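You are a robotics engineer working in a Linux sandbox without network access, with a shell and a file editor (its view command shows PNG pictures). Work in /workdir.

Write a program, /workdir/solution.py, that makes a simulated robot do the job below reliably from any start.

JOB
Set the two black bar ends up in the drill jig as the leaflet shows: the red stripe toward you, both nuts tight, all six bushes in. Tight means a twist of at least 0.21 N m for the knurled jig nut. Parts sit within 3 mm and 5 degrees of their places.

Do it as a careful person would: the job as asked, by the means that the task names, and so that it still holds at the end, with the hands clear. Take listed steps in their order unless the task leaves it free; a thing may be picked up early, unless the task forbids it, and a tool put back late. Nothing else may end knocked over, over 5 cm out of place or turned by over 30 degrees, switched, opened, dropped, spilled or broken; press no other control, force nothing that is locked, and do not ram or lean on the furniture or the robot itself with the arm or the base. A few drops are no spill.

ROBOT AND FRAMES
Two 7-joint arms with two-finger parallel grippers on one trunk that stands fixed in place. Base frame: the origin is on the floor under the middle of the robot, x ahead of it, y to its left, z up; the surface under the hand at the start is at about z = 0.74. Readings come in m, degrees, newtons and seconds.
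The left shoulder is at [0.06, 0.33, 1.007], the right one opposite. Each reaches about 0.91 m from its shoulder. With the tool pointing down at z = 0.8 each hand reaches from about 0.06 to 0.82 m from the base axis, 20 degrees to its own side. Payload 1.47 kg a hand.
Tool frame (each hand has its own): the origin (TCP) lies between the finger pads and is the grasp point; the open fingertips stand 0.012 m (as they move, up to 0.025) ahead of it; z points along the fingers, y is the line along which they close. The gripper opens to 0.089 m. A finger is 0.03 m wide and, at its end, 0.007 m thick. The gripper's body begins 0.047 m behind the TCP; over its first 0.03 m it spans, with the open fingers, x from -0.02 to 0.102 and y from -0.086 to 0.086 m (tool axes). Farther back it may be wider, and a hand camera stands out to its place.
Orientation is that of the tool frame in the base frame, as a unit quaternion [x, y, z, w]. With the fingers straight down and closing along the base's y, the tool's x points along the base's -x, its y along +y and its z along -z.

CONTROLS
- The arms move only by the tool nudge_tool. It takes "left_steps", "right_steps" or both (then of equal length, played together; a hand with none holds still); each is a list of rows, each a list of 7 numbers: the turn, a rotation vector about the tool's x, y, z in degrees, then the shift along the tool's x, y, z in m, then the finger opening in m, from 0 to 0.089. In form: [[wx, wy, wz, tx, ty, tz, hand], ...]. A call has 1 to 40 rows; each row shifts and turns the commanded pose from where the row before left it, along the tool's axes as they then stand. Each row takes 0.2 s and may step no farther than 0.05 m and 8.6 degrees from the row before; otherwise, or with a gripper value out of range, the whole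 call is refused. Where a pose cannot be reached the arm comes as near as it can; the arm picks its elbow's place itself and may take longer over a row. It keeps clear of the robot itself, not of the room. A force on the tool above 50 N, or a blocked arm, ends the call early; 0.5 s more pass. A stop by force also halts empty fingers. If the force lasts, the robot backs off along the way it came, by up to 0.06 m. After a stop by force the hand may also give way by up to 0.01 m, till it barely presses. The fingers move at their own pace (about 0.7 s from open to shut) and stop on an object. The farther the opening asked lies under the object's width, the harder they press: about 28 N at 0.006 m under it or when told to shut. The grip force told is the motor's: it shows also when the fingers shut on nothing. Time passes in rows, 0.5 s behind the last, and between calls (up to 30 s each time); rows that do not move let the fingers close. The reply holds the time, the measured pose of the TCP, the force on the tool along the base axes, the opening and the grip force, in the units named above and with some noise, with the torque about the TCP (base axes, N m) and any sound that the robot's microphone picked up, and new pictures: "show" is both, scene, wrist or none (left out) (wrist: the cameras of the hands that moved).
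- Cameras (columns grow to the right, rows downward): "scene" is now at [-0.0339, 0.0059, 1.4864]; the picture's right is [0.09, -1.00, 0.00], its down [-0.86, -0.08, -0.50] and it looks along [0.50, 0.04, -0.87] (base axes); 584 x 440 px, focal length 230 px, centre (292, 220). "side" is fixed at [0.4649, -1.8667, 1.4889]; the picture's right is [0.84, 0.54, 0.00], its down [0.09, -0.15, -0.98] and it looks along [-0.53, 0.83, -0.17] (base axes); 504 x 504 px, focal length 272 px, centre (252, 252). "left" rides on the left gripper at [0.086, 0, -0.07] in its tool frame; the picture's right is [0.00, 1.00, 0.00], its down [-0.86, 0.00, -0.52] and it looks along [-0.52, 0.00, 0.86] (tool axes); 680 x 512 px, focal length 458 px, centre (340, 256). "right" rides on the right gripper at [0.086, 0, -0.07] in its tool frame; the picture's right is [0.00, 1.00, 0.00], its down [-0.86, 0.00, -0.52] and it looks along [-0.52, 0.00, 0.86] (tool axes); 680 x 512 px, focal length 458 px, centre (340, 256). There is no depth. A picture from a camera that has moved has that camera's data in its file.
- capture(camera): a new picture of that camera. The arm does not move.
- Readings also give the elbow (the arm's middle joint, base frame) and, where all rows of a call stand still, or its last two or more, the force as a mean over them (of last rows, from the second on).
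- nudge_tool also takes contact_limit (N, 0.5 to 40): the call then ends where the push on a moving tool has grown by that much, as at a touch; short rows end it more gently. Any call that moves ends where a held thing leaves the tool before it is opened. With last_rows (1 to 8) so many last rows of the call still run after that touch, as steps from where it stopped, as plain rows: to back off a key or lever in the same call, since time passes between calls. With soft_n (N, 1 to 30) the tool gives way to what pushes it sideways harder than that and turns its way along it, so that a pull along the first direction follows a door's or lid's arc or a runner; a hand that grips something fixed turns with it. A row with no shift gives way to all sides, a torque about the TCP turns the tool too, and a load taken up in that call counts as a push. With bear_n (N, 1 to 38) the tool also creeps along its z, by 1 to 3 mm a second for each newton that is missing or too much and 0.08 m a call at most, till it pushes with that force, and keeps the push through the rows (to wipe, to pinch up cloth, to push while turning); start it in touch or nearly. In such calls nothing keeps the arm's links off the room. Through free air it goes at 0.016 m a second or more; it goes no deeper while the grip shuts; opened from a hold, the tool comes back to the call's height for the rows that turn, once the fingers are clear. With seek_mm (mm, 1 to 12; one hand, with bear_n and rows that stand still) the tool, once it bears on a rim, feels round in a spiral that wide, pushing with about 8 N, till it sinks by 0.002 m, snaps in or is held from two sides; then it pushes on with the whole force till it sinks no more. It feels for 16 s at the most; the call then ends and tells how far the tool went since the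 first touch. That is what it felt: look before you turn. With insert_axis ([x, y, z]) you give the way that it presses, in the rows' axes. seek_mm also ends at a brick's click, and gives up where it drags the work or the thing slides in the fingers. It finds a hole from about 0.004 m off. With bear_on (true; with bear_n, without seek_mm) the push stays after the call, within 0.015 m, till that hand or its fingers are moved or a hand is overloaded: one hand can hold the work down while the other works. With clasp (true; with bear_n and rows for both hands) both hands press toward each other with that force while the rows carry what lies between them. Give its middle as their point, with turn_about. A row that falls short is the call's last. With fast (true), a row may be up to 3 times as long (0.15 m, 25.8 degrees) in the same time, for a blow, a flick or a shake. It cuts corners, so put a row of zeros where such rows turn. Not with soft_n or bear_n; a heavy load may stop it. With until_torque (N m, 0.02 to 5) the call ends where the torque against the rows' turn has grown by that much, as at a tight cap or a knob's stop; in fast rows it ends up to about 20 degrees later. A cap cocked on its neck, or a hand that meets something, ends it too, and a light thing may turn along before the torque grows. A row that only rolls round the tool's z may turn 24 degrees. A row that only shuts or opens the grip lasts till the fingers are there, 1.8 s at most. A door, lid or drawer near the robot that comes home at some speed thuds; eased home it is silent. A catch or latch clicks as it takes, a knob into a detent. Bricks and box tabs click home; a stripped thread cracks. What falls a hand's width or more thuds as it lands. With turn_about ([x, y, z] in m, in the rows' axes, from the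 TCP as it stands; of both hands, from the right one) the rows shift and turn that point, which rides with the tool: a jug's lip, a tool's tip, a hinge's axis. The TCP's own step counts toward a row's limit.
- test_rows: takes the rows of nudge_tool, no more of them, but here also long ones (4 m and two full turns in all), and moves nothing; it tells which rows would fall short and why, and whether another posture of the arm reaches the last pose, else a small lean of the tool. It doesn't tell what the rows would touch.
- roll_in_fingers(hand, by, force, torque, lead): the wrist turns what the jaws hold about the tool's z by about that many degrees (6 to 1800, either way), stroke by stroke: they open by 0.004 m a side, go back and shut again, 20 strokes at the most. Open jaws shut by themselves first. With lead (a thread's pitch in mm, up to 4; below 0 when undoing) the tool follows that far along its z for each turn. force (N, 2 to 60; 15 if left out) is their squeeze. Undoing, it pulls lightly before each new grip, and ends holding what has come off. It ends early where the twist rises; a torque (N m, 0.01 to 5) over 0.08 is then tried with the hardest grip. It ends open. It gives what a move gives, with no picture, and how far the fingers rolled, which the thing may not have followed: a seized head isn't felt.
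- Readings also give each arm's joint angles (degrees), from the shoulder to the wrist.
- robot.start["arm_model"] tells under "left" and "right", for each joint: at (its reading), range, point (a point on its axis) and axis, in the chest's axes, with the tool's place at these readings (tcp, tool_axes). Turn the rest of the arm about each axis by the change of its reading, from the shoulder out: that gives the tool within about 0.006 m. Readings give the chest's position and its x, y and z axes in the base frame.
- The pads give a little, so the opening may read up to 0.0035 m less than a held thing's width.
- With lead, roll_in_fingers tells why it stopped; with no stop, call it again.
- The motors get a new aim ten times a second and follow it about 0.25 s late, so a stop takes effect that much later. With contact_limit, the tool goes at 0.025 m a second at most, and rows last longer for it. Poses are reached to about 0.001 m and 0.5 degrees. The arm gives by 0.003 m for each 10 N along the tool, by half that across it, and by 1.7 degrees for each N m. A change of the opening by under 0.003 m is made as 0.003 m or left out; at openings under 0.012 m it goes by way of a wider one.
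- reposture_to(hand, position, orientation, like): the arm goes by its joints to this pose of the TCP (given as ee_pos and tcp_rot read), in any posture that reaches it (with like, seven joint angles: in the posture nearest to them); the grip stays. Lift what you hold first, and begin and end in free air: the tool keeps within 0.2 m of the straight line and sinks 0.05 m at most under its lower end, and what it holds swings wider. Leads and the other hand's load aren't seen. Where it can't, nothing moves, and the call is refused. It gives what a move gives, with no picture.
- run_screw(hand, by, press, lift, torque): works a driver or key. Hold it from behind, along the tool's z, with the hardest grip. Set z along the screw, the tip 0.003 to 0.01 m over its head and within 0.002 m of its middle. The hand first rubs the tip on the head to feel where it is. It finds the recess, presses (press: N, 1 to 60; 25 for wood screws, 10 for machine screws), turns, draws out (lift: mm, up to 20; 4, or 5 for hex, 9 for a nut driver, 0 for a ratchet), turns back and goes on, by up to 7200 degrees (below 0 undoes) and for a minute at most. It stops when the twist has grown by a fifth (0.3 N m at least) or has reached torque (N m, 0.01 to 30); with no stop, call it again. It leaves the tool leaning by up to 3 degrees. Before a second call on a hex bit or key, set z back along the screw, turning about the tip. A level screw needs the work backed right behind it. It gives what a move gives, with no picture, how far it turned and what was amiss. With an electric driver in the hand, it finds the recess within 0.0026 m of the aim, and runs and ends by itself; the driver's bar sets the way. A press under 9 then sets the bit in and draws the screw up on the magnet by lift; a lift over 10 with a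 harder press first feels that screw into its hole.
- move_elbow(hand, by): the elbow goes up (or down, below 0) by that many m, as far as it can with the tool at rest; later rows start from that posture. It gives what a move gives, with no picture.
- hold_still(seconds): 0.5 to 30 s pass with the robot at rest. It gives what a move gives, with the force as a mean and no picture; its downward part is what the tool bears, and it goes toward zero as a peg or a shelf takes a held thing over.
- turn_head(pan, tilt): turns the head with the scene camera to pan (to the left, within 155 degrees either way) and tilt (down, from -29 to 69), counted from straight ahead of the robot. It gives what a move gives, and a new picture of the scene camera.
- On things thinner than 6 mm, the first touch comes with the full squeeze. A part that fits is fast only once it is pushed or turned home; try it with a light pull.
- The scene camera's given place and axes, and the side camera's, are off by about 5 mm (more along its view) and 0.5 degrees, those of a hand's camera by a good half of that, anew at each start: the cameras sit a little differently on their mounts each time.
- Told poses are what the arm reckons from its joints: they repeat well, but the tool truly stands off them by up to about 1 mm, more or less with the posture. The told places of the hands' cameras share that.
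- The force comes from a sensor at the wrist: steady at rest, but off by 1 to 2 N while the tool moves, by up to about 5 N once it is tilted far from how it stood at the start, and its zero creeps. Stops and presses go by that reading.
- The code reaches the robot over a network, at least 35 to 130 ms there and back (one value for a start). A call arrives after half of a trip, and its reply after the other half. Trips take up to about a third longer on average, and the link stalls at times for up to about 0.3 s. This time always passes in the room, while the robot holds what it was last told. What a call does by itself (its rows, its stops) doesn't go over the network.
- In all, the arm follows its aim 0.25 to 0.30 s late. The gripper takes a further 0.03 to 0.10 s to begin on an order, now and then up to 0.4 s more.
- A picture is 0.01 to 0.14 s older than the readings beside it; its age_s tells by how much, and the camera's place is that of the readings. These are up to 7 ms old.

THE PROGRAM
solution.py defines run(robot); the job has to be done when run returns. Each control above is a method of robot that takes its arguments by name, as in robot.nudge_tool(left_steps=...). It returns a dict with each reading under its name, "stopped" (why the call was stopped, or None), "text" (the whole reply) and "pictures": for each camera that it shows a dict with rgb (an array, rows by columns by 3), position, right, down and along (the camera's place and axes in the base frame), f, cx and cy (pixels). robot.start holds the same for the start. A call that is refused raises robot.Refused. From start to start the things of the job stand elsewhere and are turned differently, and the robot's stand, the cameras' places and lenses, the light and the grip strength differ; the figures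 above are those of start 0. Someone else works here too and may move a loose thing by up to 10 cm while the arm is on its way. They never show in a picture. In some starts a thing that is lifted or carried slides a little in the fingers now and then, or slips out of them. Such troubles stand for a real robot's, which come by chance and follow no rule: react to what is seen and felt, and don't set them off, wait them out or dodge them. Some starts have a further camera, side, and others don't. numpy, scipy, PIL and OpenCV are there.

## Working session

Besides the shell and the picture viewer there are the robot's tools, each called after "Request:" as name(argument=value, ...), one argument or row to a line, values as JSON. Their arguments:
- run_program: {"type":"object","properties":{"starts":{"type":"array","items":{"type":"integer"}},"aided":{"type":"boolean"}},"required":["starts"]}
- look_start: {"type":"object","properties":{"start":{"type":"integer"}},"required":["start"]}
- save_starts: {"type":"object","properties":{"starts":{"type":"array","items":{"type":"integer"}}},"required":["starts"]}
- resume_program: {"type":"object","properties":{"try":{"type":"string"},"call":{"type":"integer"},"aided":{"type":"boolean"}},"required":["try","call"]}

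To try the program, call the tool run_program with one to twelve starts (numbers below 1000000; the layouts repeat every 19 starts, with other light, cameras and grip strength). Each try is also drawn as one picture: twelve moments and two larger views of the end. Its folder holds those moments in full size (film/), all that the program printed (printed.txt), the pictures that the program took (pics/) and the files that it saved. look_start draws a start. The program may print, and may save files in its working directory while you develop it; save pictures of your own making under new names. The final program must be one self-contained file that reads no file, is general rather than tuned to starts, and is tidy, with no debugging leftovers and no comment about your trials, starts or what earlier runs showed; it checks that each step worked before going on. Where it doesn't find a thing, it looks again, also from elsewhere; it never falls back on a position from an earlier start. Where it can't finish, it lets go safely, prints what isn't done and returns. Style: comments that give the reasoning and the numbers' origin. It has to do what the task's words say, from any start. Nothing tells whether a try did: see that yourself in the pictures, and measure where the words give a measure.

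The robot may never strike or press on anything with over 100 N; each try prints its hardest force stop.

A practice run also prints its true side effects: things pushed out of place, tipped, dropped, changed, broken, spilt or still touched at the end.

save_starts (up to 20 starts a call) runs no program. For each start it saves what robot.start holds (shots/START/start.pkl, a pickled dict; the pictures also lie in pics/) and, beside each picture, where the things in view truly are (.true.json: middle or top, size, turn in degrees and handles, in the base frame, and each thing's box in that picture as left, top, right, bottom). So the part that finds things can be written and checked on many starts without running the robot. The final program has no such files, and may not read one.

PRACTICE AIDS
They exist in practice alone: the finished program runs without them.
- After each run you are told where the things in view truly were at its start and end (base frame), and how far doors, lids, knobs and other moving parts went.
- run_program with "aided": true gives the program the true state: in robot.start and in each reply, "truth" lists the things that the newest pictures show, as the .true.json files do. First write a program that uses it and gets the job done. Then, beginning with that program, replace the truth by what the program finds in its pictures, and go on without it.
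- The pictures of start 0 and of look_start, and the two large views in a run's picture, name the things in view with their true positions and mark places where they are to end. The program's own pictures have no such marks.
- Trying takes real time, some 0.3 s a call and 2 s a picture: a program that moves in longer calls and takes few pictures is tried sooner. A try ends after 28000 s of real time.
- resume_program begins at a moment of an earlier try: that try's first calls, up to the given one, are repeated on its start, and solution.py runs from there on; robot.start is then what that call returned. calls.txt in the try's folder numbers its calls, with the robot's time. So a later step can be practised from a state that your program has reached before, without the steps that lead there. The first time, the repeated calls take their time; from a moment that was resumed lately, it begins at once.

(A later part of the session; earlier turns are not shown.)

```bash
cd /workdir && cat src/p0_head.py src/p2_shapes.py
```

```text
"""Sets two black bar ends up in the drill jig, in the order of the leaflet.

Everything is found with the two hand cameras: colour gives a part's rough
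place, and its edges, fitted to a model of its shape, give the exact one.
Lengths are in metres and poses are 4 x 4 matrices in the base frame.  The
parts' and the gripper's sizes were measured in close pictures of them.
"""
from contextlib import suppress
from dataclasses import dataclass
from functools import cache, cached_property
from itertools import islice, product

import cv2
import numpy as np
from scipy.spatial import ConvexHull, cKDTree
from scipy.spatial.transform import Rotation

MM = 0.001
BENCH = 0.74                # height of the bench top
HANDS = ("left", "right")
UP = np.array([0.0, 0.0, 1.0])
RANDOM = np.random.default_rng(0)


class Trouble(Exception):
    """A step didn't work; the text says what was seen or felt."""


class Lost(Trouble):
    """A part has got away, and may lie anyhow."""


class OutOfReach(Trouble):
    """An arm can't get to a pose, and hasn't tried to."""


# --------------------------------------------------------------------- poses

def pose(x=0.0, y=0.0, z=0.0, yaw=0.0, pitch=0.0, roll=0.0):
    """A shift, and turns in degrees about z, then the new y, then the new x."""
    out = np.eye(4)
    out[:3, :3] = Rotation.from_euler("ZYX", [yaw, pitch, roll], degrees=True).as_matrix()
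    out[:3, 3] = x, y, z
    return out


def tool_pose(x, y, z, yaw=0.0, lean=0.0):
    """Fingers down, the camera facing along yaw; lean lowers the camera's look."""
    return pose(x, y, z, yaw, lean) @ np.diag([-1.0, 1.0, -1.0, 1.0])


def shifted(frame, shift):
    out = frame.copy()
    out[:3, 3] += shift
    return out


def at_height(frame, z):
    return shifted(frame, UP * (z - frame[2, 3]))


def apply(frame, points):
    return points @ frame[:3, :3].T + frame[:3, 3]


def inverse(frame):
    return np.linalg.inv(frame)


def yaw_of(frame):
    return np.degrees(np.arctan2(frame[1, 0], frame[0, 0]))


def upright(frame):
    return frame[2, 2] > 0.9


def lowest(shape, frame):
    return apply(frame, shape.corners)[:, 2].min()


def turn_between(first, second):
    """The turn from one pose to another, in degrees about the first one's axes."""
    return Rotation.from_matrix(first[:3, :3].T @ second[:3, :3]).as_rotvec(degrees=True)


def distance(first, second):
    return np.linalg.norm(first[:3, 3] - second[:3, 3])


def unit(vectors):
    return vectors / np.maximum(np.linalg.norm(vectors, axis=-1, keepdims=True), 1e-12)
# -------------------------------------------------------------------- shapes

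class Shape:
    """A rigid thing, given in mm: convex solids, and the edges that show in pictures."""

    def __init__(self):
        self.solids, self.rods = [], []
        self.points = self.tangents = self.facing = np.zeros((0, 3))

    def solid(self, corners):
        corners = np.array(corners, float) * MM
        self.solids.append((corners, np.unique(ConvexHull(corners).equations.round(7), axis=0)))
        return self

    def box(self, xs, ys, zs):
        return self.solid([(x, y, z) for x in xs for y in ys for z in zs])

    def rod(self, start, end, radius, outline=True):
        """A cylinder; its outline is an edge that depends on where it is seen from."""
        start, end = np.array(start, float), np.array(end, float)
        ring = radius * self._circle(end - start, 20)
        if outline:
            self.rods.append((start * MM, end * MM, radius * MM))
        return self.solid(np.vstack([start + ring, end + ring]))

    def post(self, low, high, radius, outline=True):
        return self.rod((0, 0, low), (0, 0, high), radius, outline)

    def rim(self, centre, radius, axis=UP, side=0):
        """A round edge; with side (1 or -1) it counts only when seen from that way along its axis."""
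        axis = unit(np.array(axis, float))
        ring = self._circle(axis, int(16 + 2.5 * radius))
        return self._edge((centre + radius * ring) * MM, np.cross(axis, ring), side * axis)

    def line(self, *corners):
        """Straight edges from corner to corner."""
        corners = np.array(corners, float)
        for start, end in zip(corners, corners[1:]):
            count = int(2 * np.sqrt(np.linalg.norm(end - start)))
            points = start + np.outer((np.arange(count) + 1) / (count + 1), end - start)
            self._edge(points * MM, np.tile(unit(end - start), (count, 1)))
        return self

    def rectangle(self, xs, ys, z):
        return self.line(*[(xs[i], ys[j], z) for i, j in ((0, 0), (1, 0), (1, 1), (0, 1), (0, 0))])

    def _edge(self, points, tangents, facing=(0, 0, 0)):
        self.points = np.vstack([self.points, points])
        self.tangents = np.vstack([self.tangents, tangents])
        self.facing = np.vstack([self.facing, np.tile(facing, (len(points), 1))])
        return self

    @staticmethod
    def _circle(axis, count):
        first = unit(np.cross(axis, (0.0, 1.0, 0.0)))
        angles = np.linspace(0, 2 * np.pi, count, endpoint=False)
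        return np.outer(np.cos(angles), first) + np.outer(np.sin(angles), np.cross(unit(axis), first))

    def outside(self, points):
        """How far points lie outside of the solids (less than that off a corner; below 0 inside)."""
        return np.min([(planes[:, :3] @ points.T + planes[:, 3:]).max(0) for _, planes in self.solids], axis=0)

    def gap(self, points):
        """How far the nearest of many points lies outside, if that is under 20 mm."""
        near = (points > self.corners.min(0) - 0.02) & (points < self.corners.max(0) + 0.02)
        return self.outside(points[near.all(1)]).min(initial=0.02)

    @cached_property
    def corners(self):
        return np.vstack([corners for corners, _ in self.solids])

    @cached_property
    def skin(self):
        """Points about 2.5 mm apart all over the solids, to keep the fingers clear of."""
        points = []
        for corners, _ in self.solids:
            for a, b, c in corners[ConvexHull(corners).simplices]:
                count = int(max(np.linalg.norm(v) for v in (b - a, c - a, c - b)) / (2.5 * MM)) + 2
                u, v = (grid.ravel() for grid in np.meshgrid(*[np.linspace(0, 1, count)] * 2))
                inside = u + v < 1.001
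                points.append(a + np.outer(u[inside], b - a) + np.outer(v[inside], c - a))
        points = np.vstack(points)
        return points[np.unique((points / (2 * MM)).round(), axis=0, return_index=True)[1]]

    def edges(self, eye):
        """Points on the edges that are seen from eye, and the edges' directions there."""
        faced = ((eye - self.points) * self.facing).sum(1) >= 0
        points, tangents = [self.points[faced]], [self.tangents[faced]]
        for start, end, radius in self.rods:
            axis = unit(end - start)
            toward = eye - start - axis * ((eye - start) @ axis)
            slant = radius / np.linalg.norm(toward)
            if slant < 0.5:             # else it is seen end on
                count = int(2 * np.sqrt(np.linalg.norm(end - start) / MM))
                spine = start + np.outer((np.arange(count) + 1) / (count + 1), end - start)
                beside = np.sqrt(1 - slant ** 2) * np.cross(axis, unit(toward))
                points += [spine + radius * (slant * unit(toward) + side * beside) for side in (1, -1)]
                tangents += [np.tile(axis, (2 * count, 1))]
        points, tangents = np.vstack(points), np.vstack(tangents)
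        seen = ~self.hides(points, eye, -0.25 * MM)
        return points[seen], tangents[seen]

    def hides(self, points, eye, grown):
        """Which lines of sight, from the points to eye, pass through the solids."""
        hidden = np.zeros(len(points), bool)
        for _, planes in self.solids:
            outside = points @ planes[:, :3].T + planes[:, 3] - grown
            rate = (eye - points) @ planes[:, :3].T
            cross = -outside / np.where(np.abs(rate) < 1e-12, 1e-12, rate)
            enter = np.where(rate < 0, cross, 0).max(1)
            leave = np.where(rate >= 0, cross, 1).min(1)
            hidden |= np.maximum(enter, 0) < np.minimum(leave, 1)
        return hidden


class Thing:
    """A shape, and where it is.  It goes along with its base: a thing it sits in, or a hand."""

    def __init__(self, shape, frame, base=None):
        self.shape, self.base = shape, base
        self.frame = frame

    @property
    def frame(self):
        return self.place if self.base is None else self.base.frame @ self.place

    @frame.setter
    def frame(self, frame):
        self.place = frame if self.base is None else inverse(self.base.frame) @ frame

    def pass_to(self, base):
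        frame, self.base = self.frame, base
        self.frame = frame

    @property
    def skin(self):
        return apply(self.frame, self.shape.skin)

    def outside(self, points):
        return self.shape.outside(apply(inverse(self.frame), points))

    def hides(self, points, eye, grown):
        back = inverse(self.frame)
        return self.shape.hides(apply(back, points), apply(back, eye), grown)


def finger_shape(opening):
    """The fingers and their links, in the tool frame."""
    half, tip = opening / 2 / MM, tip_length(opening) / MM
    shape = Shape()
    for side in (1, -1):
        shape.box((-15, 15), (side * half, side * (half + 7)), (tip - 42, tip))
        shape.box((-8, 8), (side * half, side * (half + 13)), (tip - 42, tip - 10))
        shape.solid([(x, side * (half + y), tip - z) for x in (-15, 15)
                     for y, z in ((0, 38), (17, 38), (50, 62), (40, 80), (-8, 70))])
    return shape


@cache
def hand_shape(opening):
    """The fingers with the gripper's body, the wrist, and the camera with its box."""
    return (finger_shape(opening).box((-30, 30), (-53, 53), (-130, -47))
            .post(-210, -130, 48).post(-320, -210, 70)
            .box((-57, -30), (-30, 30), (-118, -80)).box((30, 105), (-14, 14), (-110, -58)))


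# The jig's frame lies in the middle of the base's top, x away from the robot.
# A part's frame lies in the middle of its underside.
JIG_TOP = BENCH + 20 * MM
HOLE_X, POCKET_X, LANE_Y = -37.5, 14.5, 35      # spigot hole and saddle pocket of a bar end
STUD_Y, STUD_TOP = 82, 71                       # the studs stand beside the pockets
BLOCK_TOP = BENCH + 21 * MM


def jig_shape():
    shape = Shape().box((-62.5, 62.5), (-100, 100), (-20, 0)).rectangle((-62.5, 62.5), (-100, 100), 0)
    for side in (1, -1):
        lane, stud = side * LANE_Y, side * STUD_Y
        shape.rim((HOLE_X, lane, 0), 6.2)
        shape.rectangle((POCKET_X - 15.5, POCKET_X + 15.5), (lane - 22.5, lane + 22.5), 0)
        shape.rod((POCKET_X, stud, 0), (POCKET_X, stud, STUD_TOP - 1), 4)
        shape.rim((POCKET_X, stud, STUD_TOP), 3)
    return shape


def plate_shape():
    shape = Shape().box((-28, 28), (-97, 97), (0, 12)).rectangle((-28, 28), (-97, 97), 12)
    shape.line((-28, -20, 12), (-18, -20, 12), (-18, 20, 12), (-28, 20, 12))    # the red stripe
    for side in (1, -1):
        shape.rim((0, side * STUD_Y, 12), 4.5)
        for x, radius in ((-18, 6.2), (0, 5.2), (18, 4.2)):
            shape.rim((x, side * LANE_Y, 12), radius)
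    return shape


def saddle_shape():
    """The groove runs along x."""
    shape = Shape()
    for side in (1, -1):
        section = [(0, 0), (side * 22, 0), (side * 22, 28), (side * 13.8, 28), (0, 13.8)]
        shape.solid([(x, y, z) for x in (-15, 15) for y, z in section])
        for x in (-15, 15):
            shape.line(*[(x, y, z) for y, z in section])
        for y, z in section[1:4]:
            shape.line((-15, y, z), (15, y, z))
    return shape


def bar_shape():
    """The frame lies under the clamp ring; the tube runs along x and bends up by 40 degrees."""
    shape = Shape().post(0, 24, 16.3).rim((0, 0, 24), 16.1).rim((0, 0, 24), 12, side=1)
    shape.rim((0, 0, 0), 16.1, side=-1).rim((0, 0, 0), 12, side=-1)
    shape.box((-28, -15), (-8, 8), (3, 21))                                     # the clamp's lugs
    knee, rise = np.array([98.2, 0, 12.5]), np.array([0.76, 0, 0.65])
    shape.rod((17, 0, 12.5), knee - (12, 0, 0), 11).rod(knee + 10 * rise, knee + 44 * rise, 11)
    shape.rod(knee - (12, 0, 0), knee + 10 * rise, 10.5, outline=False)
    return shape.rim(knee + 45.4 * rise, 9.8, rise)


def ring_shape(low, high, radius, bore, chamfer=0.5):
    """A bored cylinder.  An end shows by its flat face, or from behind by the chamfer's rim."""
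    shape = Shape().post(low + chamfer, high - chamfer, radius).post(low, high, radius - chamfer, outline=False)
    for z, out in ((low, -1), (high, 1)):
        shape.rim((0, 0, z), radius - chamfer, side=out).rim((0, 0, z), bore, side=out)
        shape.rim((0, 0, z - out * chamfer), radius, side=-out)
    return shape


def nut_shape():
    """A knurled head on a boss."""
    shape = Shape().post(0, 7, 9).post(7, 16.3, 14.9).post(7, 17, 14, outline=False)
    shape.rim((0, 0, 17), 14, side=1).rim((0, 0, 17), 5.1, side=1).rim((0, 0, 16.3), 14.9, side=-1)
    return shape.rim((0, 0, 7), 14.9).rim((0, 0, 0), 8.7, side=-1).rim((0, 0, 0), 5.1, side=-1)


def bush_shape(radius, bore):
    """A head 11 mm tall on a pin as long, which is 2 mm less in radius and has a 1 mm chamfer."""
    shape = ring_shape(11, 22, radius, bore).post(1, 11, radius - 2).post(0, 1, radius - 3, outline=False)
    return shape.rim((0, 0, 1), radius - 2, side=1).rim((0, 0, 0), radius - 3, side=-1)


def spigot_shape():
    """A pin, a collar, and the post for the bar end's ring."""
    shape = Shape().post(0, 16, 6).post(16, 26, 15).post(26, 46, 11).post(46, 48, 9, outline=False)
    shape.rim((0, 0, 48), 9).rim((0, 0, 46), 11, side=-1)
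    return shape.rim((0, 0, 25.7), 14.8).rim((0, 0, 16.3), 14.8).rim((0, 0, 0.3), 5.5)


JIG = jig_shape()
BLOCK = Shape().box((-18, 18), (-220, 220), (-21, 0)).rectangle((-18, 18), (-220, 220), 0)
STRIPE = Shape().box((-28, -18), (-20, 20), (11, 12))       # in the plate's frame
```

```bash
cd /workdir && ls runs/042_start127/pics | sort -n | tr '\n' ' '; echo; grep -n "roll_in" runs/042_start127/calls.txt | cut -c1-250; grep -n -i "left the\|leaves\|slip" runs/042_start127/calls.txt | cut -c1-250
```

```text
000_left.json 000_left.png 000_right.json 000_right.png 000_scene.json 000_scene.png 000_side.json 000_side.png 005_left.json 005_left.png 008_left.json 008_left.png 011_left.json 011_left.png 013_left.json 013_left.png 015_left.json 015_left.png 019_left.json 019_left.png 021_left.json 021_left.png 024_left.json 024_left.png 026_left.json 026_left.png 031_left.json 031_left.png 034_left.json 034_left.png 044_left.json 044_left.png 053_left.json 053_left.png 059_left.json 059_left.png 062_left.json 062_left.png 072_left.json 072_left.png 081_left.json 081_left.png 087_left.json 087_left.png 090_left.json 090_left.png 099_left.json 099_left.png 110_left.json 110_left.png 116_left.json 116_left.png 118_left.json 118_left.png 128_left.json 128_left.png 131_left.json 131_left.png 133_left.json 133_left.png 135_left.json 135_left.png 138_left.json 138_left.png 142_left.json 142_left.png 144_left.json 144_left.png 146_left.json 146_left.png 150_left.json 150_left.png 155_left.json 155_left.png 157_left.json 157_left.png 166_left.json 166_left.png 176_left.json 176_left.png 181_left.json 181_left.png 184_left.json 184_left.png 192_left.json 192_left.png 202_left.json 202_left.png 205_left.json 205_left.png 213_left.json 213_left.png 221_left.json 221_left.png 226_left.json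 226_left.png 229_left.json 229_left.png 237_left.json 237_left.png 245_left.json 245_left.png 250_left.json 250_left.png 252_left.json 252_left.png 261_left.json 261_left.png 268_left.json 268_left.png 273_right.json 273_right.png 275_right.json 275_right.png 277_right.json 277_right.png 279_right.json 279_right.png 284_right.json 284_right.png 286_right.json 286_right.png 294_right.json 294_right.png 302_right.json 302_right.png 307_right.json 307_right.png 309_right.json 309_right.png 318_right.json 318_right.png 320_right.json 320_right.png 331_right.json 331_right.png 337_right.json 337_right.png 339_right.json 339_right.png 347_right.json 347_right.png 354_right.json 354_right.png 360_right.json 360_right.png 362_right.json 362_right.png 370_right.json 370_right.png 381_right.json 381_right.png 387_left.json 387_left.png 389_left.json 389_left.png 397_left.json 397_left.png 404_left.json 404_left.png 409_left.json 409_left.png 411_left.json 411_left.png 420_left.json 420_left.png 423_left.json 423_left.png 425_left.json 425_left.png 427_left.json 427_left.png 429_left.json 429_left.png 432_left.json 432_left.png 434_left.json 434_left.png 436_left.json 436_left.png 440_left.json 440_left.png 444_left.json 444_left.png 446_left.json 446_left.png 455_left.json 455_left.png 461_left.json 461_left.png 467_right.json 467_right.png 469_right.json 469_right.png 479_right.json 479_right.png 484_right.json 484_right.png 487_right.json 487_right.png 497_right.json 497_right.png 502_right.json 502_right.png 504_right.json 504_right.png 511_right.json 511_right.png 516_right.json 516_right.png 518_right.json 518_right.png 526_right.json 526_right.png 532_right.json 532_right.png 537_right.json 537_right.png 539_right.json 539_right.png 548_right.json 548_right.png 554_right.json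 554_right.png 559_right.json 559_right.png 561_right.json 561_right.png 569_right.json 569_right.png 575_right.json 575_right.png 580_right.json 580_right.png 582_right.json 582_right.png 591_right.json 591_right.png 600_right.json 600_right.png 605_right.json 605_right.png 607_right.json 607_right.png 615_right.json 615_right.png 624_right.json 624_right.png 629_right.json 629_right.png 631_right.json 631_right.png 640_right.json 640_right.png 647_right.json 647_right.png 
423:423 882.3 s roll_in_fingers
424:424 943.1 s roll_in_fingers
425:425 978.8 s roll_in_fingers
438:438 1058.2 s roll_in_fingers
439:439 1119.2 s roll_in_fingers
440:440 1153.0 s roll_in_fingers
453:453 1182.2 s roll_in_fingers
```

```bash
cd /workdir && cat src/p4_fit.py src/p3_view.py; cat lib.py d_log.py e_slip.py build.py mont.py
```

```text
# ------------------------------------------------------------------- fitting

def visible_edges(view, thing, others):
    """The points of a thing's edges that the picture shows, and the edges' directions."""
    points, tangents = thing.shape.edges(apply(inverse(thing.frame), view.eye))
    points, tangents = apply(thing.frame, points), tangents @ thing.frame[:3, :3].T
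    seen = view.inside(view.project(points)[0])
    points, tangents = points[seen], tangents[seen]
    # Edges just beside something nearer would be mixed up with its outline.
    nearer = points + 3 * MM * unit(view.eye - points)
    seen = ~view.fingers.hides(points, view.eye, 0.5 * MM)
    for other in others:
        if other is not thing:
            seen &= ~other.hides(nearer, view.eye, 0.7 * MM)
    return points[seen], tangents[seen]


def match_edges(view, points, tangents, reach):
    """Looks across each edge, reach pixels to either side, for a step in colour.

    Gives the direction across, how far off the step lies, and whether there is one.
    """
    pixels = view.project(points)[0]
    along = unit(view.project(points + 0.1 * MM * tangents)[0] - pixels)
    across = along[:, ::-1] * (-1, 1)
    steps = np.arange(-reach - 1, reach + 1.01, 0.5)
    profile = 0
    for aside in (-1, 0, 1):
        line = ((pixels + aside * along)[:, None] + across[:, None] * steps[:, None]).astype(np.float32)
        profile += cv2.remap(view.rgb, line[..., 0], line[..., 1], cv2.INTER_CUBIC,
                             borderMode=cv2.BORDER_REPLICATE) / 3
    slope = np.linalg.norm(profile[:, 2:] - profile[:, :-2], axis=2)
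    before, here, after, steps = slope[:, :-2], slope[:, 1:-1], slope[:, 2:], steps[2:-2]
    # The pictures' grain gives slopes of up to 3 grey levels a pixel.
    peaks = (here >= before) & (here >= after) & (here > 3)
    best = np.where(peaks, np.sqrt(here) * np.exp(-(steps / reach) ** 2), 0).argmax(1)
    before, here, after = (values[np.arange(len(best)), best] for values in (before, here, after))
    offset = steps[best] + 0.25 * (before - after) / np.minimum(before - 2 * here + after, -1e-6)
    return across, np.clip(offset, -reach, reach), peaks.any(1)


def twist(amounts):
    """A pose from a shift and a rotation vector."""
    out = shifted(np.eye(4), amounts[:3])
    out[:3, :3] = Rotation.from_rotvec(amounts[3:]).as_matrix()
    return out


def fit(thing, views, slack, others=(), pivot=None, reach=6, calibrate=False):
    """Moves a thing till its edges lie on those in the pictures; gives the share that do.

    slack tells how far off it may be along and about the axes of pivot (its
    own, if none is given), in mm and degrees.  With calibrate the mount of
    the pictures' camera is fitted too: it is off by some 3 mm and 0.3 degrees.
    """
    first, pivot = thing.frame, thing.frame if pivot is None else pivot
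    units = np.repeat([MM, np.radians(1)], 3)
    spread = np.maximum(np.concatenate([slack * units, np.repeat([3, 0.3], 3) * units * calibrate]), 1e-9)
    camera, mount = views[0].camera, views[0].camera.mount
    amounts, share = np.zeros(12), 0.0
    for width in np.maximum(np.round(reach * 0.7 ** np.arange(8)), 2):
        rates, offsets, count = [], [], 0
        for view in views:
            points, tangents = visible_edges(view, thing, others)
            if len(points) == 0:
                continue
            across, offset, found = match_edges(view, points, tangents, width)
            pixels, depth = view.project(points)
            inward = -(across * (pixels - view.centre)).sum(1, keepdims=True)
            pull = (np.hstack([across * view.focal, inward]) / depth[:, None]) @ view.frame[:3, :3].T
            rate = [sign * part @ frame[:3, :3]
                    for sign, frame in ((1, pivot @ twist(amounts[:6])), (-1, view.frame))
                    for part in (pull, np.cross(points - frame[:3, 3], pull))]
            rates.append(np.hstack(rate)[found] * spread)
            offsets.append(offset[found])
            count += len(points)
        if count < 12:
            return 0.0
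        rates, offsets = np.vstack(rates), np.concatenate(offsets)
        step = np.zeros(12)
        for _ in range(4):              # least squares that give way to stray matches
            weights = 1 / (1 + ((offsets - rates @ step) / (width / 4)) ** 2)
            step = np.linalg.solve((rates.T * weights) @ rates + np.eye(12),
                                   (rates.T * weights) @ offsets - amounts / spread)
        amounts += step * spread
        share = np.sum(np.abs(offsets - rates @ step) < 0.8) / count
        thing.frame = pivot @ twist(amounts[:6]) @ inverse(pivot) @ first
        if calibrate:
            camera.mount = mount @ twist(amounts[6:])
    return share


def refit(thing, starts, views, slack, others, **options):
    """Like fit, from each of several poses in turn, till one fits well; keeps the best."""
    best = (-1.0, None)
    for start in starts:
        thing.frame = start
        share = fit(thing, views, slack, others, **options)
        if share > best[0] + 0.03:
            best = share, thing.frame
        if share > 0.8:
            break
    share, thing.frame = best
    return share


def search(shape, colour, stances, views, known, area):
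    """Places in an area of the map where a shape's outline fits a patch of colour, the best first.

    stances are poses that it may have, at any place but all at one height.  The
    pictures are laid on the map at that height; what known things cover there
    counts neither for nor against.
    """
    middles = [apply(stance, (shape.corners.min(0) + shape.corners.max(0)) / 2) for stance in stances]
    z = middles[0][2]
    half = int(np.linalg.norm(np.ptp(shape.corners, axis=0)) / 2 / CELL) + 12
    free = [view.clear & ~view.covered(known, 2, lowest(shape, stances[0])) for view in views]
    seen = np.array([view.on_map(mask, z) for view, mask in zip(views, free)])
    hits = np.array([view.on_map(mask & view.mask(colour), z) for view, mask in zip(views, free)])
    evidence = np.pad(2 * hits - seen, ((0, 0), (half, half), (half, half)))
    least = 0.3 * ConvexHull(apply(stances[0], shape.corners)[:, :2]).volume / CELL ** 2
    places = []
    for blob in blobs((hits.max(0) > 0.5) & area, least):
        left, top, width, height = cv2.boundingRect(blob.astype(np.uint8))
        centre = MAP[blob].mean(0) + UP * z
        shown = seen[:, blob].mean(1)
        best = (0.0, None)
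        for stance, middle in zip(stances, middles):
            scores = np.zeros((height, width))
            for index in np.flatnonzero(shown > 0.1):
                eye = views[index].eye - centre
                outline = np.zeros((2 * half + 1,) * 2, np.uint8)
                for corners, _ in shape.solids:
                    rays = apply(stance, corners) - middle - eye
                    cells = (eye - rays * eye[2] / rays[:, 2:])[:, 1::-1] / CELL + half
                    cv2.fillConvexPoly(outline, cv2.convexHull((cells * 16).round().astype(np.int32)), 1, shift=4)
                inside, around = grow(outline, -1), grow(outline, 3) > outline
                pattern = (inside / inside.sum() - around / around.sum()).astype(np.float32)
                window = evidence[index, top:top + height + 2 * half, left:left + width + 2 * half]
                scores += cv2.matchTemplate(window, pattern, cv2.TM_CCORR) / 2 / max(shown.sum(), 1)
            if scores.max() > best[0]:
                row, column = np.unravel_index(scores.argmax(), scores.shape)
                best = scores.max(), shifted(stance, MAP[top + row, left + column] - middle * (1, 1, 0))
        places.append(best)
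    return [frame for score, frame in sorted(places, key=lambda place: -place[0]) if score > 0.25]


def agreement(thing, colour, views, known):
    """The share of a colour within a thing's outline, less its share just outside."""
    counts, corners = np.zeros((2, 2)), apply(thing.frame, thing.shape.corners)
    # What it stands in doesn't hide it.
    others = [other for other in known if other is not thing and other.outside(corners).min() > -4 * MM]
    for view in views:
        outline = view.covered([thing])
        free = view.clear & ~view.covered(others, 2, lowest(thing.shape, thing.frame))
        mask = view.mask(colour)
        for row, region in enumerate((grow(outline, -1) & free, grow(outline, 6) & ~grow(outline, 2) & free)):
            counts[row] += np.sum(mask & region), np.sum(region)
    inside, around = counts[:, 0] / np.maximum(counts[:, 1], 30)
    return inside - around
# ------------------------------------------------------------------ pictures

class Camera:
    """What is learnt about a hand's camera in the course of the job."""

    def __init__(self):
        self.mount = np.eye(4)      # its true pose in the frame that the robot tells for it
        self.wood = None            # the bench's colour in it


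class View:
    """One picture of a hand's camera."""

    def __init__(self, picture, camera, tool, opening):
        self.camera, self.tool = camera, tool
        self.fingers = Thing(finger_shape(opening), tool)
        self.rgb = cv2.GaussianBlur(np.asarray(picture["rgb"], np.float32), (0, 0), 0.7)
        self.focal = picture["f"]
        self.centre = np.array([picture["cx"], picture["cy"]]) - 0.5    # of pixel centres
        self.told = np.eye(4)
        axes = np.array([picture[name] for name in ("right", "down", "along")]).T
        self.told[:3, :3] = Rotation.from_matrix(axes).as_matrix()
        self.told[:3, 3] = picture["position"]
        self.plain = np.zeros(self.rgb.shape[:2], bool)                 # pixels that count as no colour

    @property
    def frame(self):
        return self.told @ self.camera.mount

    @property
    def eye(self):
        return self.frame[:3, 3]

    def project(self, points):
        """Pixels (column, row) and depths of points."""
        frame = self.frame
        local = (points - frame[:3, 3]) @ frame[:3, :3]
        depth = np.maximum(local[..., 2], 1e-3)
        return local[..., :2] / depth[..., None] * self.focal + self.centre, depth

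    def inside(self, pixels, border=3):
        return ((pixels >= border) & (pixels < np.array(self.rgb.shape[1::-1]) - 1 - border)).all(-1)

    def on_map(self, mask, z):
        """For each cell of the map, at the height z, how far it lies in a mask (0 to 1)."""
        frame = self.frame
        lens = np.array([[self.focal, 0, self.centre[0]], [0, self.focal, self.centre[1]], [0, 0, 1]])
        plane = np.array([(0, CELL, 0), (CELL, 0, 0), MAP[0, 0] + UP * z - frame[:3, 3]]).T
        return cv2.warpPerspective(mask.astype(np.float32), lens @ frame[:3, :3].T @ plane, MAP.shape[1::-1],
                                   flags=cv2.INTER_LINEAR | cv2.WARP_INVERSE_MAP)

    def covered(self, things, grown=0, above=0.0):
        """The pixels that things cover, leaving out those of their solids that don't rise above a height."""
        mask = np.zeros(self.rgb.shape[:2], np.uint8)
        for thing in things:
            for corners in (apply(thing.frame, corners) for corners, _ in thing.shape.solids):
                if corners[:, 2].max() > above + 3 * MM:
                    pixels = np.clip(self.project(corners)[0], -2000, 2000)
                    cv2.fillConvexPoly(mask, cv2.convexHull((pixels * 16).round().astype(np.int32)), 1, shift=4)
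        return grow(mask, grown)

    @cached_property
    def clear(self):
        """The pixels that the hand's own fingers leave free (12 px: the mount may be off)."""
        return ~self.covered([self.fingers], 12)

    @cached_property
    def colour(self):
        """Per pixel log(R/G), log(G/B) and log brightness, less those of the bench.

        The two ratios stay the same in a shadow, and the bench takes out the
        camera's colour cast.  The bench is the commonest colour that is brownish.
        """
        logs = np.log(cv2.GaussianBlur(self.rgb, (0, 0), 0.7) + 3)
        colour = np.dstack([logs[..., 0] - logs[..., 1], logs[..., 1] - logs[..., 2], logs.mean(2)])
        if self.camera.wood is None:
            free = colour[self.clear]
            counts, reds, yellows = np.histogram2d(free[:, 0], free[:, 1], 50, [[0.03, 0.53], [0.13, 0.63]])
            i, j = np.unravel_index(cv2.GaussianBlur(counts, (0, 0), 1.5).argmax(), counts.shape)
            wood = (np.abs(free[:, :2] - (reds[i], yellows[j])) < 0.05).all(1)
            self.camera.wood = np.median(free[wood], axis=0)
        return colour - self.camera.wood

    def mask(self, name):
        """The pixels of a colour.  The bench's own grain stays within 0.06 in both ratios."""
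        red, yellow, bright = np.moveaxis(self.colour, 2, 0)
        grey = (yellow < -0.085) & (red > -0.26) & (red < 0.1)
        masks = {"any": lambda: True,
                 "bench": lambda: (np.abs(red) < 0.085) & (np.abs(yellow) < 0.085),
                 "green": lambda: red < -0.26,                          # the jig's base: -0.45
                 "red": lambda: (red > 0.3) & (yellow < 0.3),           # not orange or brass
                 "brass": lambda: (yellow > 0.35) & (red < 0.5),
                 "beech": lambda: (yellow > 0.045) & (yellow < 0.25) & (np.abs(red) < 0.12),
                 "black": lambda: grey & (bright < 0.3),                # its gloss gets that bright
                 "metal": lambda: grey & (bright > -0.4)}               # and its shaded sides that dark
        return masks[name]() & self.clear & ~self.plain

    def look_past(self, plate):
        """A metal part on the plate shows only by being lighter or darker than its top; its stripe is no part."""
        top, bright = self.covered([plate]) & self.clear, self.colour[..., 2]
        if top.any():
            self.plain = top & (np.abs(bright - np.median(bright[top])) < 0.1)
            self.plain |= self.covered([Thing(STRIPE, plate.frame)], 3) & self.mask("red")


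def grow(mask, by):
    """A mask grown by some pixels, or shrunk if that is negative."""
    disc = cv2.getStructuringElement(cv2.MORPH_ELLIPSE, (2 * abs(by) + 1,) * 2)
    return (cv2.dilate if by > 0 else cv2.erode)(mask.astype(np.uint8), disc) > 0


def blobs(mask, least):
    """The connected pieces of a mask that have at least so many pixels, the largest first."""
    _, labels, stats, _ = cv2.connectedComponentsWithStats(mask.astype(np.uint8))
    order = 1 + np.argsort(-stats[1:, cv2.CC_STAT_AREA])
    return [labels == i for i in order if stats[i, cv2.CC_STAT_AREA] >= least]


def largest(mask, name):
    """The largest piece of a mask, which is taken for the thing named."""
    if not mask.any():
        raise Trouble(f"the {name} isn't to be seen")
    return blobs(mask, 1)[0]


# A map of the bench, with a cell every 2 mm, over all that the arms can reach.
CELL = 2 * MM
MAP = np.stack(np.meshgrid(np.arange(0.1, 0.9, CELL), np.arange(-0.5, 0.7, CELL), [0.0],
                           indexing="ij"), -1)[:, :, 0]


def chart(views, name, z):
    """The cells of the map that have a colour in any of the views, at the height z."""
    return np.any([view.on_map(view.mask(name), z) > 0.5 for view in views], axis=0)
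import glob,pickle,json,time,sys,os
for _f in sorted(glob.glob('/workdir/'+os.environ.get('SRC','src')+'/p*.py')): exec(compile(open(_f).read(),_f,'exec'))
from mont import mont
np.set_printoptions(precision=4,suppress=True,linewidth=170)
def tool_of(r,h):
    T=np.eye(4);T[:3,:3]=Rotation.from_quat(r[h+'_tcp_rot']).as_matrix();T[:3,3]=r[h+'_ee_pos'];return T
def start_views(i):
    st=pickle.load(open(f'/workdir/shots/{i}/start.pkl','rb'))
    return st,[View(st['pictures'][h],Camera(),tool_of(st,h),.089) for h in HANDS]
def bgr(v,g=.75): return (255*(np.clip(v.rgb,0,255)/255)**g).astype(np.uint8)[:,:,::-1].copy()
class Fake:
    """kinematic stand-in: reposture only"""
    class Refused(Exception): pass
    def __init__(s,i):
        s.start=pickle.load(open(f'/workdir/shots/{i}/start.pkl','rb')); s.state={k:v for k,v in s.start.items() if k!='pictures'}; s.n=0
    def reposture_to(s,hand,position,orientation,like):
        s.n+=1; s.state.update({hand+'_ee_pos':position,hand+'_tcp_rot':orientation,hand+'_joint angles':like,'stopped':None}); return dict(s.state)
def fake(i):
    robot=Fake(i); readings=dict(robot.start)
    L,R=hands=[Hand(robot,n,readings) for n in HANDS]
    views=[h.view(robot.start) for h in hands]
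    room=Room(views); L.other,R.other=R,L; L.room=R.room=room
    return robot,L,R,room,views
def load_views(path):
    raw=pickle.load(open(path,'rb')); cams={h:Camera() for h in HANDS}
    V=[View(p,cams[h],T,w) for h,p,T,w,_ in raw]
    truth={}
    for r in raw:
        for t in r[4] or []: truth[(t['name'],tuple(t['centre']))]=t
    return V,list(truth.values()),[r[0] for r in raw]
def mask_im(v):
    im=np.zeros(v.rgb.shape,np.uint8); im[v.mask('bench')]=(40,70,100); im[v.mask('beech')]=(0,200,200); im[v.mask('green')]=(0,160,0); im[v.mask('red')]=(0,0,255); im[v.mask('brass')]=(0,140,255)
    b,m=v.mask('black'),v.mask('metal'); im[b]=(255,0,0); im[m]=(255,255,255); im[b&m]=(255,150,150); return im
def overlay(v,things,others=(),z=1,crop=None,pad=30,g=.65):
    im=cv2.resize(bgr(v,g),None,fx=z,fy=z,interpolation=cv2.INTER_CUBIC); U=[]
    for t in things:
        P,_=visible_edges(v,t,others); uv=v.project(P)[0]; U.append(uv)
        for u,w in (uv+.5)*z-.5: cv2.circle(im,(int(round(u)),int(round(w))),1 if z>1 else 0,(0,255,0),-1)
    if crop and len(np.vstack(U)):
        U=np.vstack(U); lo=np.maximum(U.min(0)-pad,0).astype(int)*z; hi=(U.max(0)+pad).astype(int)*z; im=im[lo[1]:hi[1],lo[0]:hi[0]]
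    return im
def note(*a): pass
def job_for(d):
    i=int(d.split('start')[1].split('_')[0])%19; V,T,H=load_views(d+'/views.pkl')
    job=Job(Fake(i)); job.right.park(); job.room=job.left.room=job.right.room=Room(V[:2]); job.room.survey(V[:6])
    job.jig=Thing(JIG,search(JIG,'green',[pose(z=JIG_TOP,yaw=a) for a in range(-20,21,2)],V[2:6],[],job.room.area)[0])
    fit(job.jig,V[6:10],(10,10,0,0,0,2),reach=14,calibrate=True); job.take_stock(V[2:6]); job.left.travel(tool_pose(.45,.1,.94,180))
    return job,V,T
def map_im(job,z=1):
    im=np.zeros(job.room.area.shape+(3,),np.uint8); im[job.room.area]=(60,100,150)
    def put(P,c):
        ij=((P-MAP[0,0])[:,:2]/CELL).round().astype(int); k=(ij>=0).all(1)&(ij<im.shape[:2]).all(1); im[ij[k,0],ij[k,1]]=c if np.ndim(c)<2 else c[k]
    for th in job.known: put(th.skin,255)
    put(job.room.leaflets.data,(0,160,0))
    h=(job.strays[:,2]-BENCH)/.075; put(job.strays,np.c_[255*(1-h),0*h,255*h].astype(np.uint8))
    return cv2.resize(im[::-1,::-1].copy(),None,fx=z,fy=z,interpolation=cv2.INTER_NEAREST)
class Run:
    def __init__(s,d):
        s.d=d=glob.glob(f'/workdir/runs/{d}*')[0] if '/' not in d else d
        s.raw=pickle.load(open(d+'/views.pkl','rb')); s.fits=pickle.load(open(d+'/fits.pkl','rb')); s.cams={h:Camera() for h in HANDS}; s.cache={}
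        s.v(0).colour; s.v(1).colour
        for f in s.fits: s.cams[s.raw[f['views'][0]][0]].mount=f['mount']
    def v(s,n):
        if n not in s.cache: h,p,T,w,_=s.raw[n]; s.cache[n]=View(p,s.cams[h],T,w)
        return s.cache[n]
    def thing(s,name,F):
        K={s.kind.name:s.kind for s in STEPS}
        return Part(K[name],F) if name in K else Thing({'jig':JIG,'block':BLOCK}[name],F)
    def fit(s,i,which='after'):
        f=s.fits[i]; return s.thing(f['name'],f[which]),[s.v(n) for n in f['views']],[s.thing(*o) for o in f['others']]
    def show(s,i,z=3,crop=True,pad=25):
        t,V,O=s.fit(i); return overlay(V[-1],[t],O,z,crop,pad)
import io,zlib,__main__
def load_state(d,call,robot=None):
    f=glob.glob(f'/workdir/runs/{d}*/state_{call}.z')[0]; i=int(f.split('start')[1].split('/')[0].split('_')[0])%19; robot=robot or Fake(i)
    G={k:v for k,v in globals().items() if isinstance(v,(Kind,Shape,type))}
    G.update({'step%d'%i:s for i,s in enumerate(STEPS)}); G.update({'shape '+s.kind.name:s.kind.shape for s in STEPS}); G['robot']=robot
    class U(pickle.Unpickler):
        def persistent_load(s,k): return G[k]
    job=U(io.BytesIO(zlib.decompress(open(f,'rb').read()))).load(); robot.state={k:v for k,v in job.left.readings.items() if k!='pictures'}
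    return job
def _setstate(self,d): self.__dict__.update(d); self.__dict__.setdefault('missed',[])
Hand.__setstate__=_setstate
# ---- development logging (not part of the final program)
import pickle as _pickle, sys as _sys, time as _time, io as _io, base64 as _b64, zlib as _zlib, builtins as _bi
_log=open('log.txt','w'); _views=[]; _fits=[]; _n=[0]; _robot=[None]
np.set_printoptions(precision=2,suppress=True,linewidth=200)
def note(*a): _bi.print(*a,file=_log,flush=True)
def print(*a): _bi.print(*a); note('!! ',*a)
def _six(T): return np.r_[T[:3,3]*1e3,Rotation.from_matrix(T[:3,:3]).as_rotvec(degrees=True)]
class _Spy:
    def __init__(s,robot): s._r=robot; s.start=robot.start; s.Refused=robot.Refused; s.job=None
    def __getattr__(s,control):
        def call(**k):
            name=k.get('hand') or ('left' if 'left_steps' in k else 'right')
            try: r=getattr(s._r,control)(**k)
            except s.Refused as e: note('   REFUSED',control,e); raise
            _n[0]+=1
            rows=k.get(name+'_steps'); opts={a:b for a,b in k.items() if not a.endswith('_steps') and a not in('position','orientation','like','hand')}
            st=str(r['stopped'] or '').replace("the force on the tool changed by as much as was asked; the commanded pose now lies on the row's line, as far along as the tool got",'TOUCH')
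            extra={a:b for a,b in r.items() if a not in('pictures','truth','text','stopped','time') and not a.startswith(('left_','right_','chest','head','stopped in')) and 'joints allow' not in a and b}
            note('   c%d %s %s%s %s t%.0f'%(_n[0],name[0],control[:5],len(rows) if rows else '',opts or '',r['time']),(np.array(r[name+'_ee_pos'])*1e3).round(1),'F',np.array(r[name+'_force']),'w%.1f'%(r[name+'_width']*1e3),('q %s like %s'%(np.round(r[name+'_joint angles']),np.round(k['like'])) if 'like' in k else 'q3 %.0f'%r[name+'_joint angles'][2]),'STOP '+st if st else '',extra or '')
            if control=='roll_in_fingers' and r['stopped'] and 'rose to' not in r['stopped']: note('   TEXT',r['text'][:600])
            return r
        return call
_view=Hand.view
def _lview(self,reply):
    v=_view(self,reply); v.n=len(_views); _views.append((self.name,reply['pictures'][self.name],self.tool,float(self.read('width')),reply.get('truth'))); return v
Hand.view=_lview
_fit=fit
def _name(t): return t.kind.name if hasattr(t,'kind') else 'jig' if t.shape is JIG else 'block' if t.shape is BLOCK else '?'
def fit(thing,views,slack,others=(),pivot=None,**k):
    F=thing.frame; q=_fit(thing,views,slack,others,pivot,**k); P=F if pivot is None else pivot
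    who=_sys._getframe(1).f_code.co_name
    if who in('refit','fit'): who=_sys._getframe(2).f_code.co_name
    _fits.append(dict(who=who,name=_name(thing),views=[v.n for v in views],before=F,after=thing.frame,pivot=pivot,slack=slack,mount=views[0].camera.mount,others=[(_name(o),o.frame) for o in others if o is not thing],share=q,k=k))
    if who not in('matches','match'): note('  f%d %s %s v%s share %.2f moved'%(len(_fits)-1,who,_name(thing),[v.n for v in views],q),_six(inverse(P)@thing.frame@inverse(F)@P),*(['agree %.2f'%agreement(thing,thing.kind.colour,views,others)] if who in() else []))
    return q
def _globals():
    G={k:v for k,v in globals().items() if isinstance(v,(Kind,Shape)) or (isinstance(v,type) and v.__module__==Job.__module__)}
    G.update({'step%d'%i:s for i,s in enumerate(STEPS)}); G.update({'shape '+s.kind.name:s.kind.shape for s in STEPS}); G['robot']=_robot[0]; return G
class _P(_pickle.Pickler):
    def __init__(s,f): super().__init__(f); s.ids={id(v):k for k,v in _globals().items()}
    def persistent_id(s,o): return s.ids.get(id(o))
class _U(_pickle.Unpickler):
    def persistent_load(s,k): return _globals()[k]
def _wrap(cls,name):
    f=getattr(cls,name)
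    def g(self,*a,**k):
        note('== %s'%name,*[str(x)+(str((x.frame[:3,3]*1e3).round(1)) if isinstance(x,Part) else '') for x in a if isinstance(x,(Part,Step))])
        if name=='carry_out' and self.vacant is not None:
            if self.vacant is not None: self.start_views=[]
            b=_io.BytesIO(); _P(b).dump(self); open('state_%d.z'%_n[0],'wb').write(_zlib.compress(b.getvalue())); note('   state',_n[0])
        r=f(self,*a,**k)
        if name=='survey': note('   stock',[(str(p),(p.frame[:3,3]*1e3).round().astype(int).tolist())+(() if upright(p.frame) else (p.frame[2,:3].round(2).tolist(),)) for p in self.parts if p.base is None])
        return r
    setattr(cls,name,g)
for _m in ('carry_out','reach_for','insert','put_down','survey','move_aside','free_hand','drag_out'): _wrap(Job,_m)
_puzzle=puzzle_out
def puzzle_out(kind,*a):
    score,part=_puzzle(kind,*a); note('   puzzled',kind.name,round(score,2),(part.skin.mean(0)/MM).round(),part.frame[2,:3].round(2)); return score,part
_push=Job.push_home
def _lpush(self,tool):
    ok=_push(self,tool); note('   home' if ok else '   STUCK',round((self.hand.tool[2,3]-tool[2,3])/MM,2),self.hand.read('force')); return ok
Job.push_home=_lpush
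_refit=refit
def refit(thing,starts,*a,**k):
    q=_refit(thing,starts,*a,**k)
    if _sys._getframe(1).f_code.co_name=='confirm': note('   seen',round(q,2),_six(inverse(starts[0])@thing.frame)) # _confirm
    return q
_run=run
def run(robot):
    global Job
    robot=_robot[0]=_Spy(robot)
    if '_STATE' in globals():
        _n[0]=_CALL; job=_U(_io.BytesIO(_zlib.decompress(_b64.b64decode(_STATE)))).load(); job.left.readings.update(robot.start)
        _new=Job.__new__; _init=Job.__init__
        Job.__init__=lambda self,robot: self.__dict__.update(job.__dict__)
    try: _run(robot)
    finally: _pickle.dump(_views,open('views.pkl','wb')); _pickle.dump(_fits,open('fits.pkl','wb'))
_call=Hand.call; _least=[9,0]
def _lcall(self,control,**a):
    try: return _call(self,control,**a)
    finally:
        c,r=self.balls(self.angles[None],.03); g=self.room.gaps(c,r)[0,:13]
        if g.min()<.022: note('   TIGHT ball',g.argmin(),'%.0f'%(g.min()*1e3),'call',_n[0])
Hand.call=_lcall
# dev test of the recovery: lets go of some parts on the way
_carry=Job.carry; _done=set(); _rng=[None]; _SEED=1; _P_DROP=0.3
def carry(self,frame,height):
    hand=self.hand; step=self.todo[0]
    if _rng[0] is None: _rng[0]=np.random.default_rng([_SEED,int(abs(self.jig.frame[0,3]*1e3)),int(abs(self.jig.frame[1,3]*1e3))])
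    r=_rng[0]
    if id(step) not in _done and hand.part.kind is step.kind and upright(hand.part.frame):
        _done.add(id(step))
        if r.random()<_P_DROP:
            self.rise(); a=hand.aim
            T=shifted(a,(frame[:3,3]-a[:3,3])*(1,1,0)*r.uniform(0,1))
            T=T@twist(np.r_[0,0,0,r.normal(size=2)*(0.08 if step.kind is PLATE else 0.2),0])
            try: hand.travel(T)
            except OutOfReach: pass
            note('== DROP',step,(hand.part.frame[:3,3]*1e3).round())
            hand.set_fingers(hand.grip.width+5*MM)
    return _carry(self,frame,height)
Job.carry=carry
import sys,glob,base64
args=[a for a in sys.argv[1:] if ':' not in a]
parts=sorted(glob.glob('/workdir/src/p*.py'))+args
text='\n\n'.join(open(p).read().strip('\n')+'\n' for p in parts)
for a in sys.argv[1:]:
    if ':' in a:    # RUN:CALL embeds the saved state for resume_program
        d,c=a.split(':'); f=glob.glob(f'/workdir/runs/{d}*/state_{c}.z')[0]
        text+=f'\n_CALL={c}\n_STATE={base64.b64encode(open(f,"rb").read())!r}\n'
open('/workdir/solution.py','w').write(text)
import sys, cv2, numpy as np
def mont(files,out,cols=3,scale=1.0,crop=None):
    ims=[]
    for f in files:
        im=cv2.imread(f) if isinstance(f,str) else f
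        if crop: im=im[crop[1]:crop[3],crop[0]:crop[2]]
        im=cv2.resize(im,None,fx=scale,fy=scale,interpolation=cv2.INTER_CUBIC if scale>1 else cv2.INTER_AREA)
        if isinstance(f,str): cv2.putText(im,f[-28:],(3,12),0,0.4,(0,255,255),1)
        ims.append(im)
    h=max(i.shape[0] for i in ims); w=max(i.shape[1] for i in ims)
    rows=(len(ims)+cols-1)//cols
    M=np.zeros((rows*h,cols*w,3),np.uint8)
    for k,i in enumerate(ims):
        M[k//cols*h:k//cols*h+i.shape[0],k%cols*w:k%cols*w+i.shape[1]]=i
    cv2.imwrite(out,M)
if __name__=='__main__':
    mont(sys.argv[4:],sys.argv[1],int(sys.argv[2]),float(sys.argv[3]))
```

```bash
cd /workdir && sed -n 345,445p runs/042_start127/calls.txt | cut -c1-60 | paste - - - - | column -t -s$'\t'; P=runs/042_start127/pics; python3 mont.py v/a.png 4 0.6 $P/409_left.png $P/411_left.png $P/420_left.png $P/423_left.png $P/432_left.png $P/434_left.png $P/436_left.png $P/440_left.png $P/444_left.png $P/446_left.png $P/455_left.png $P/461_left.png
```

```text
bash: column: command not found
```

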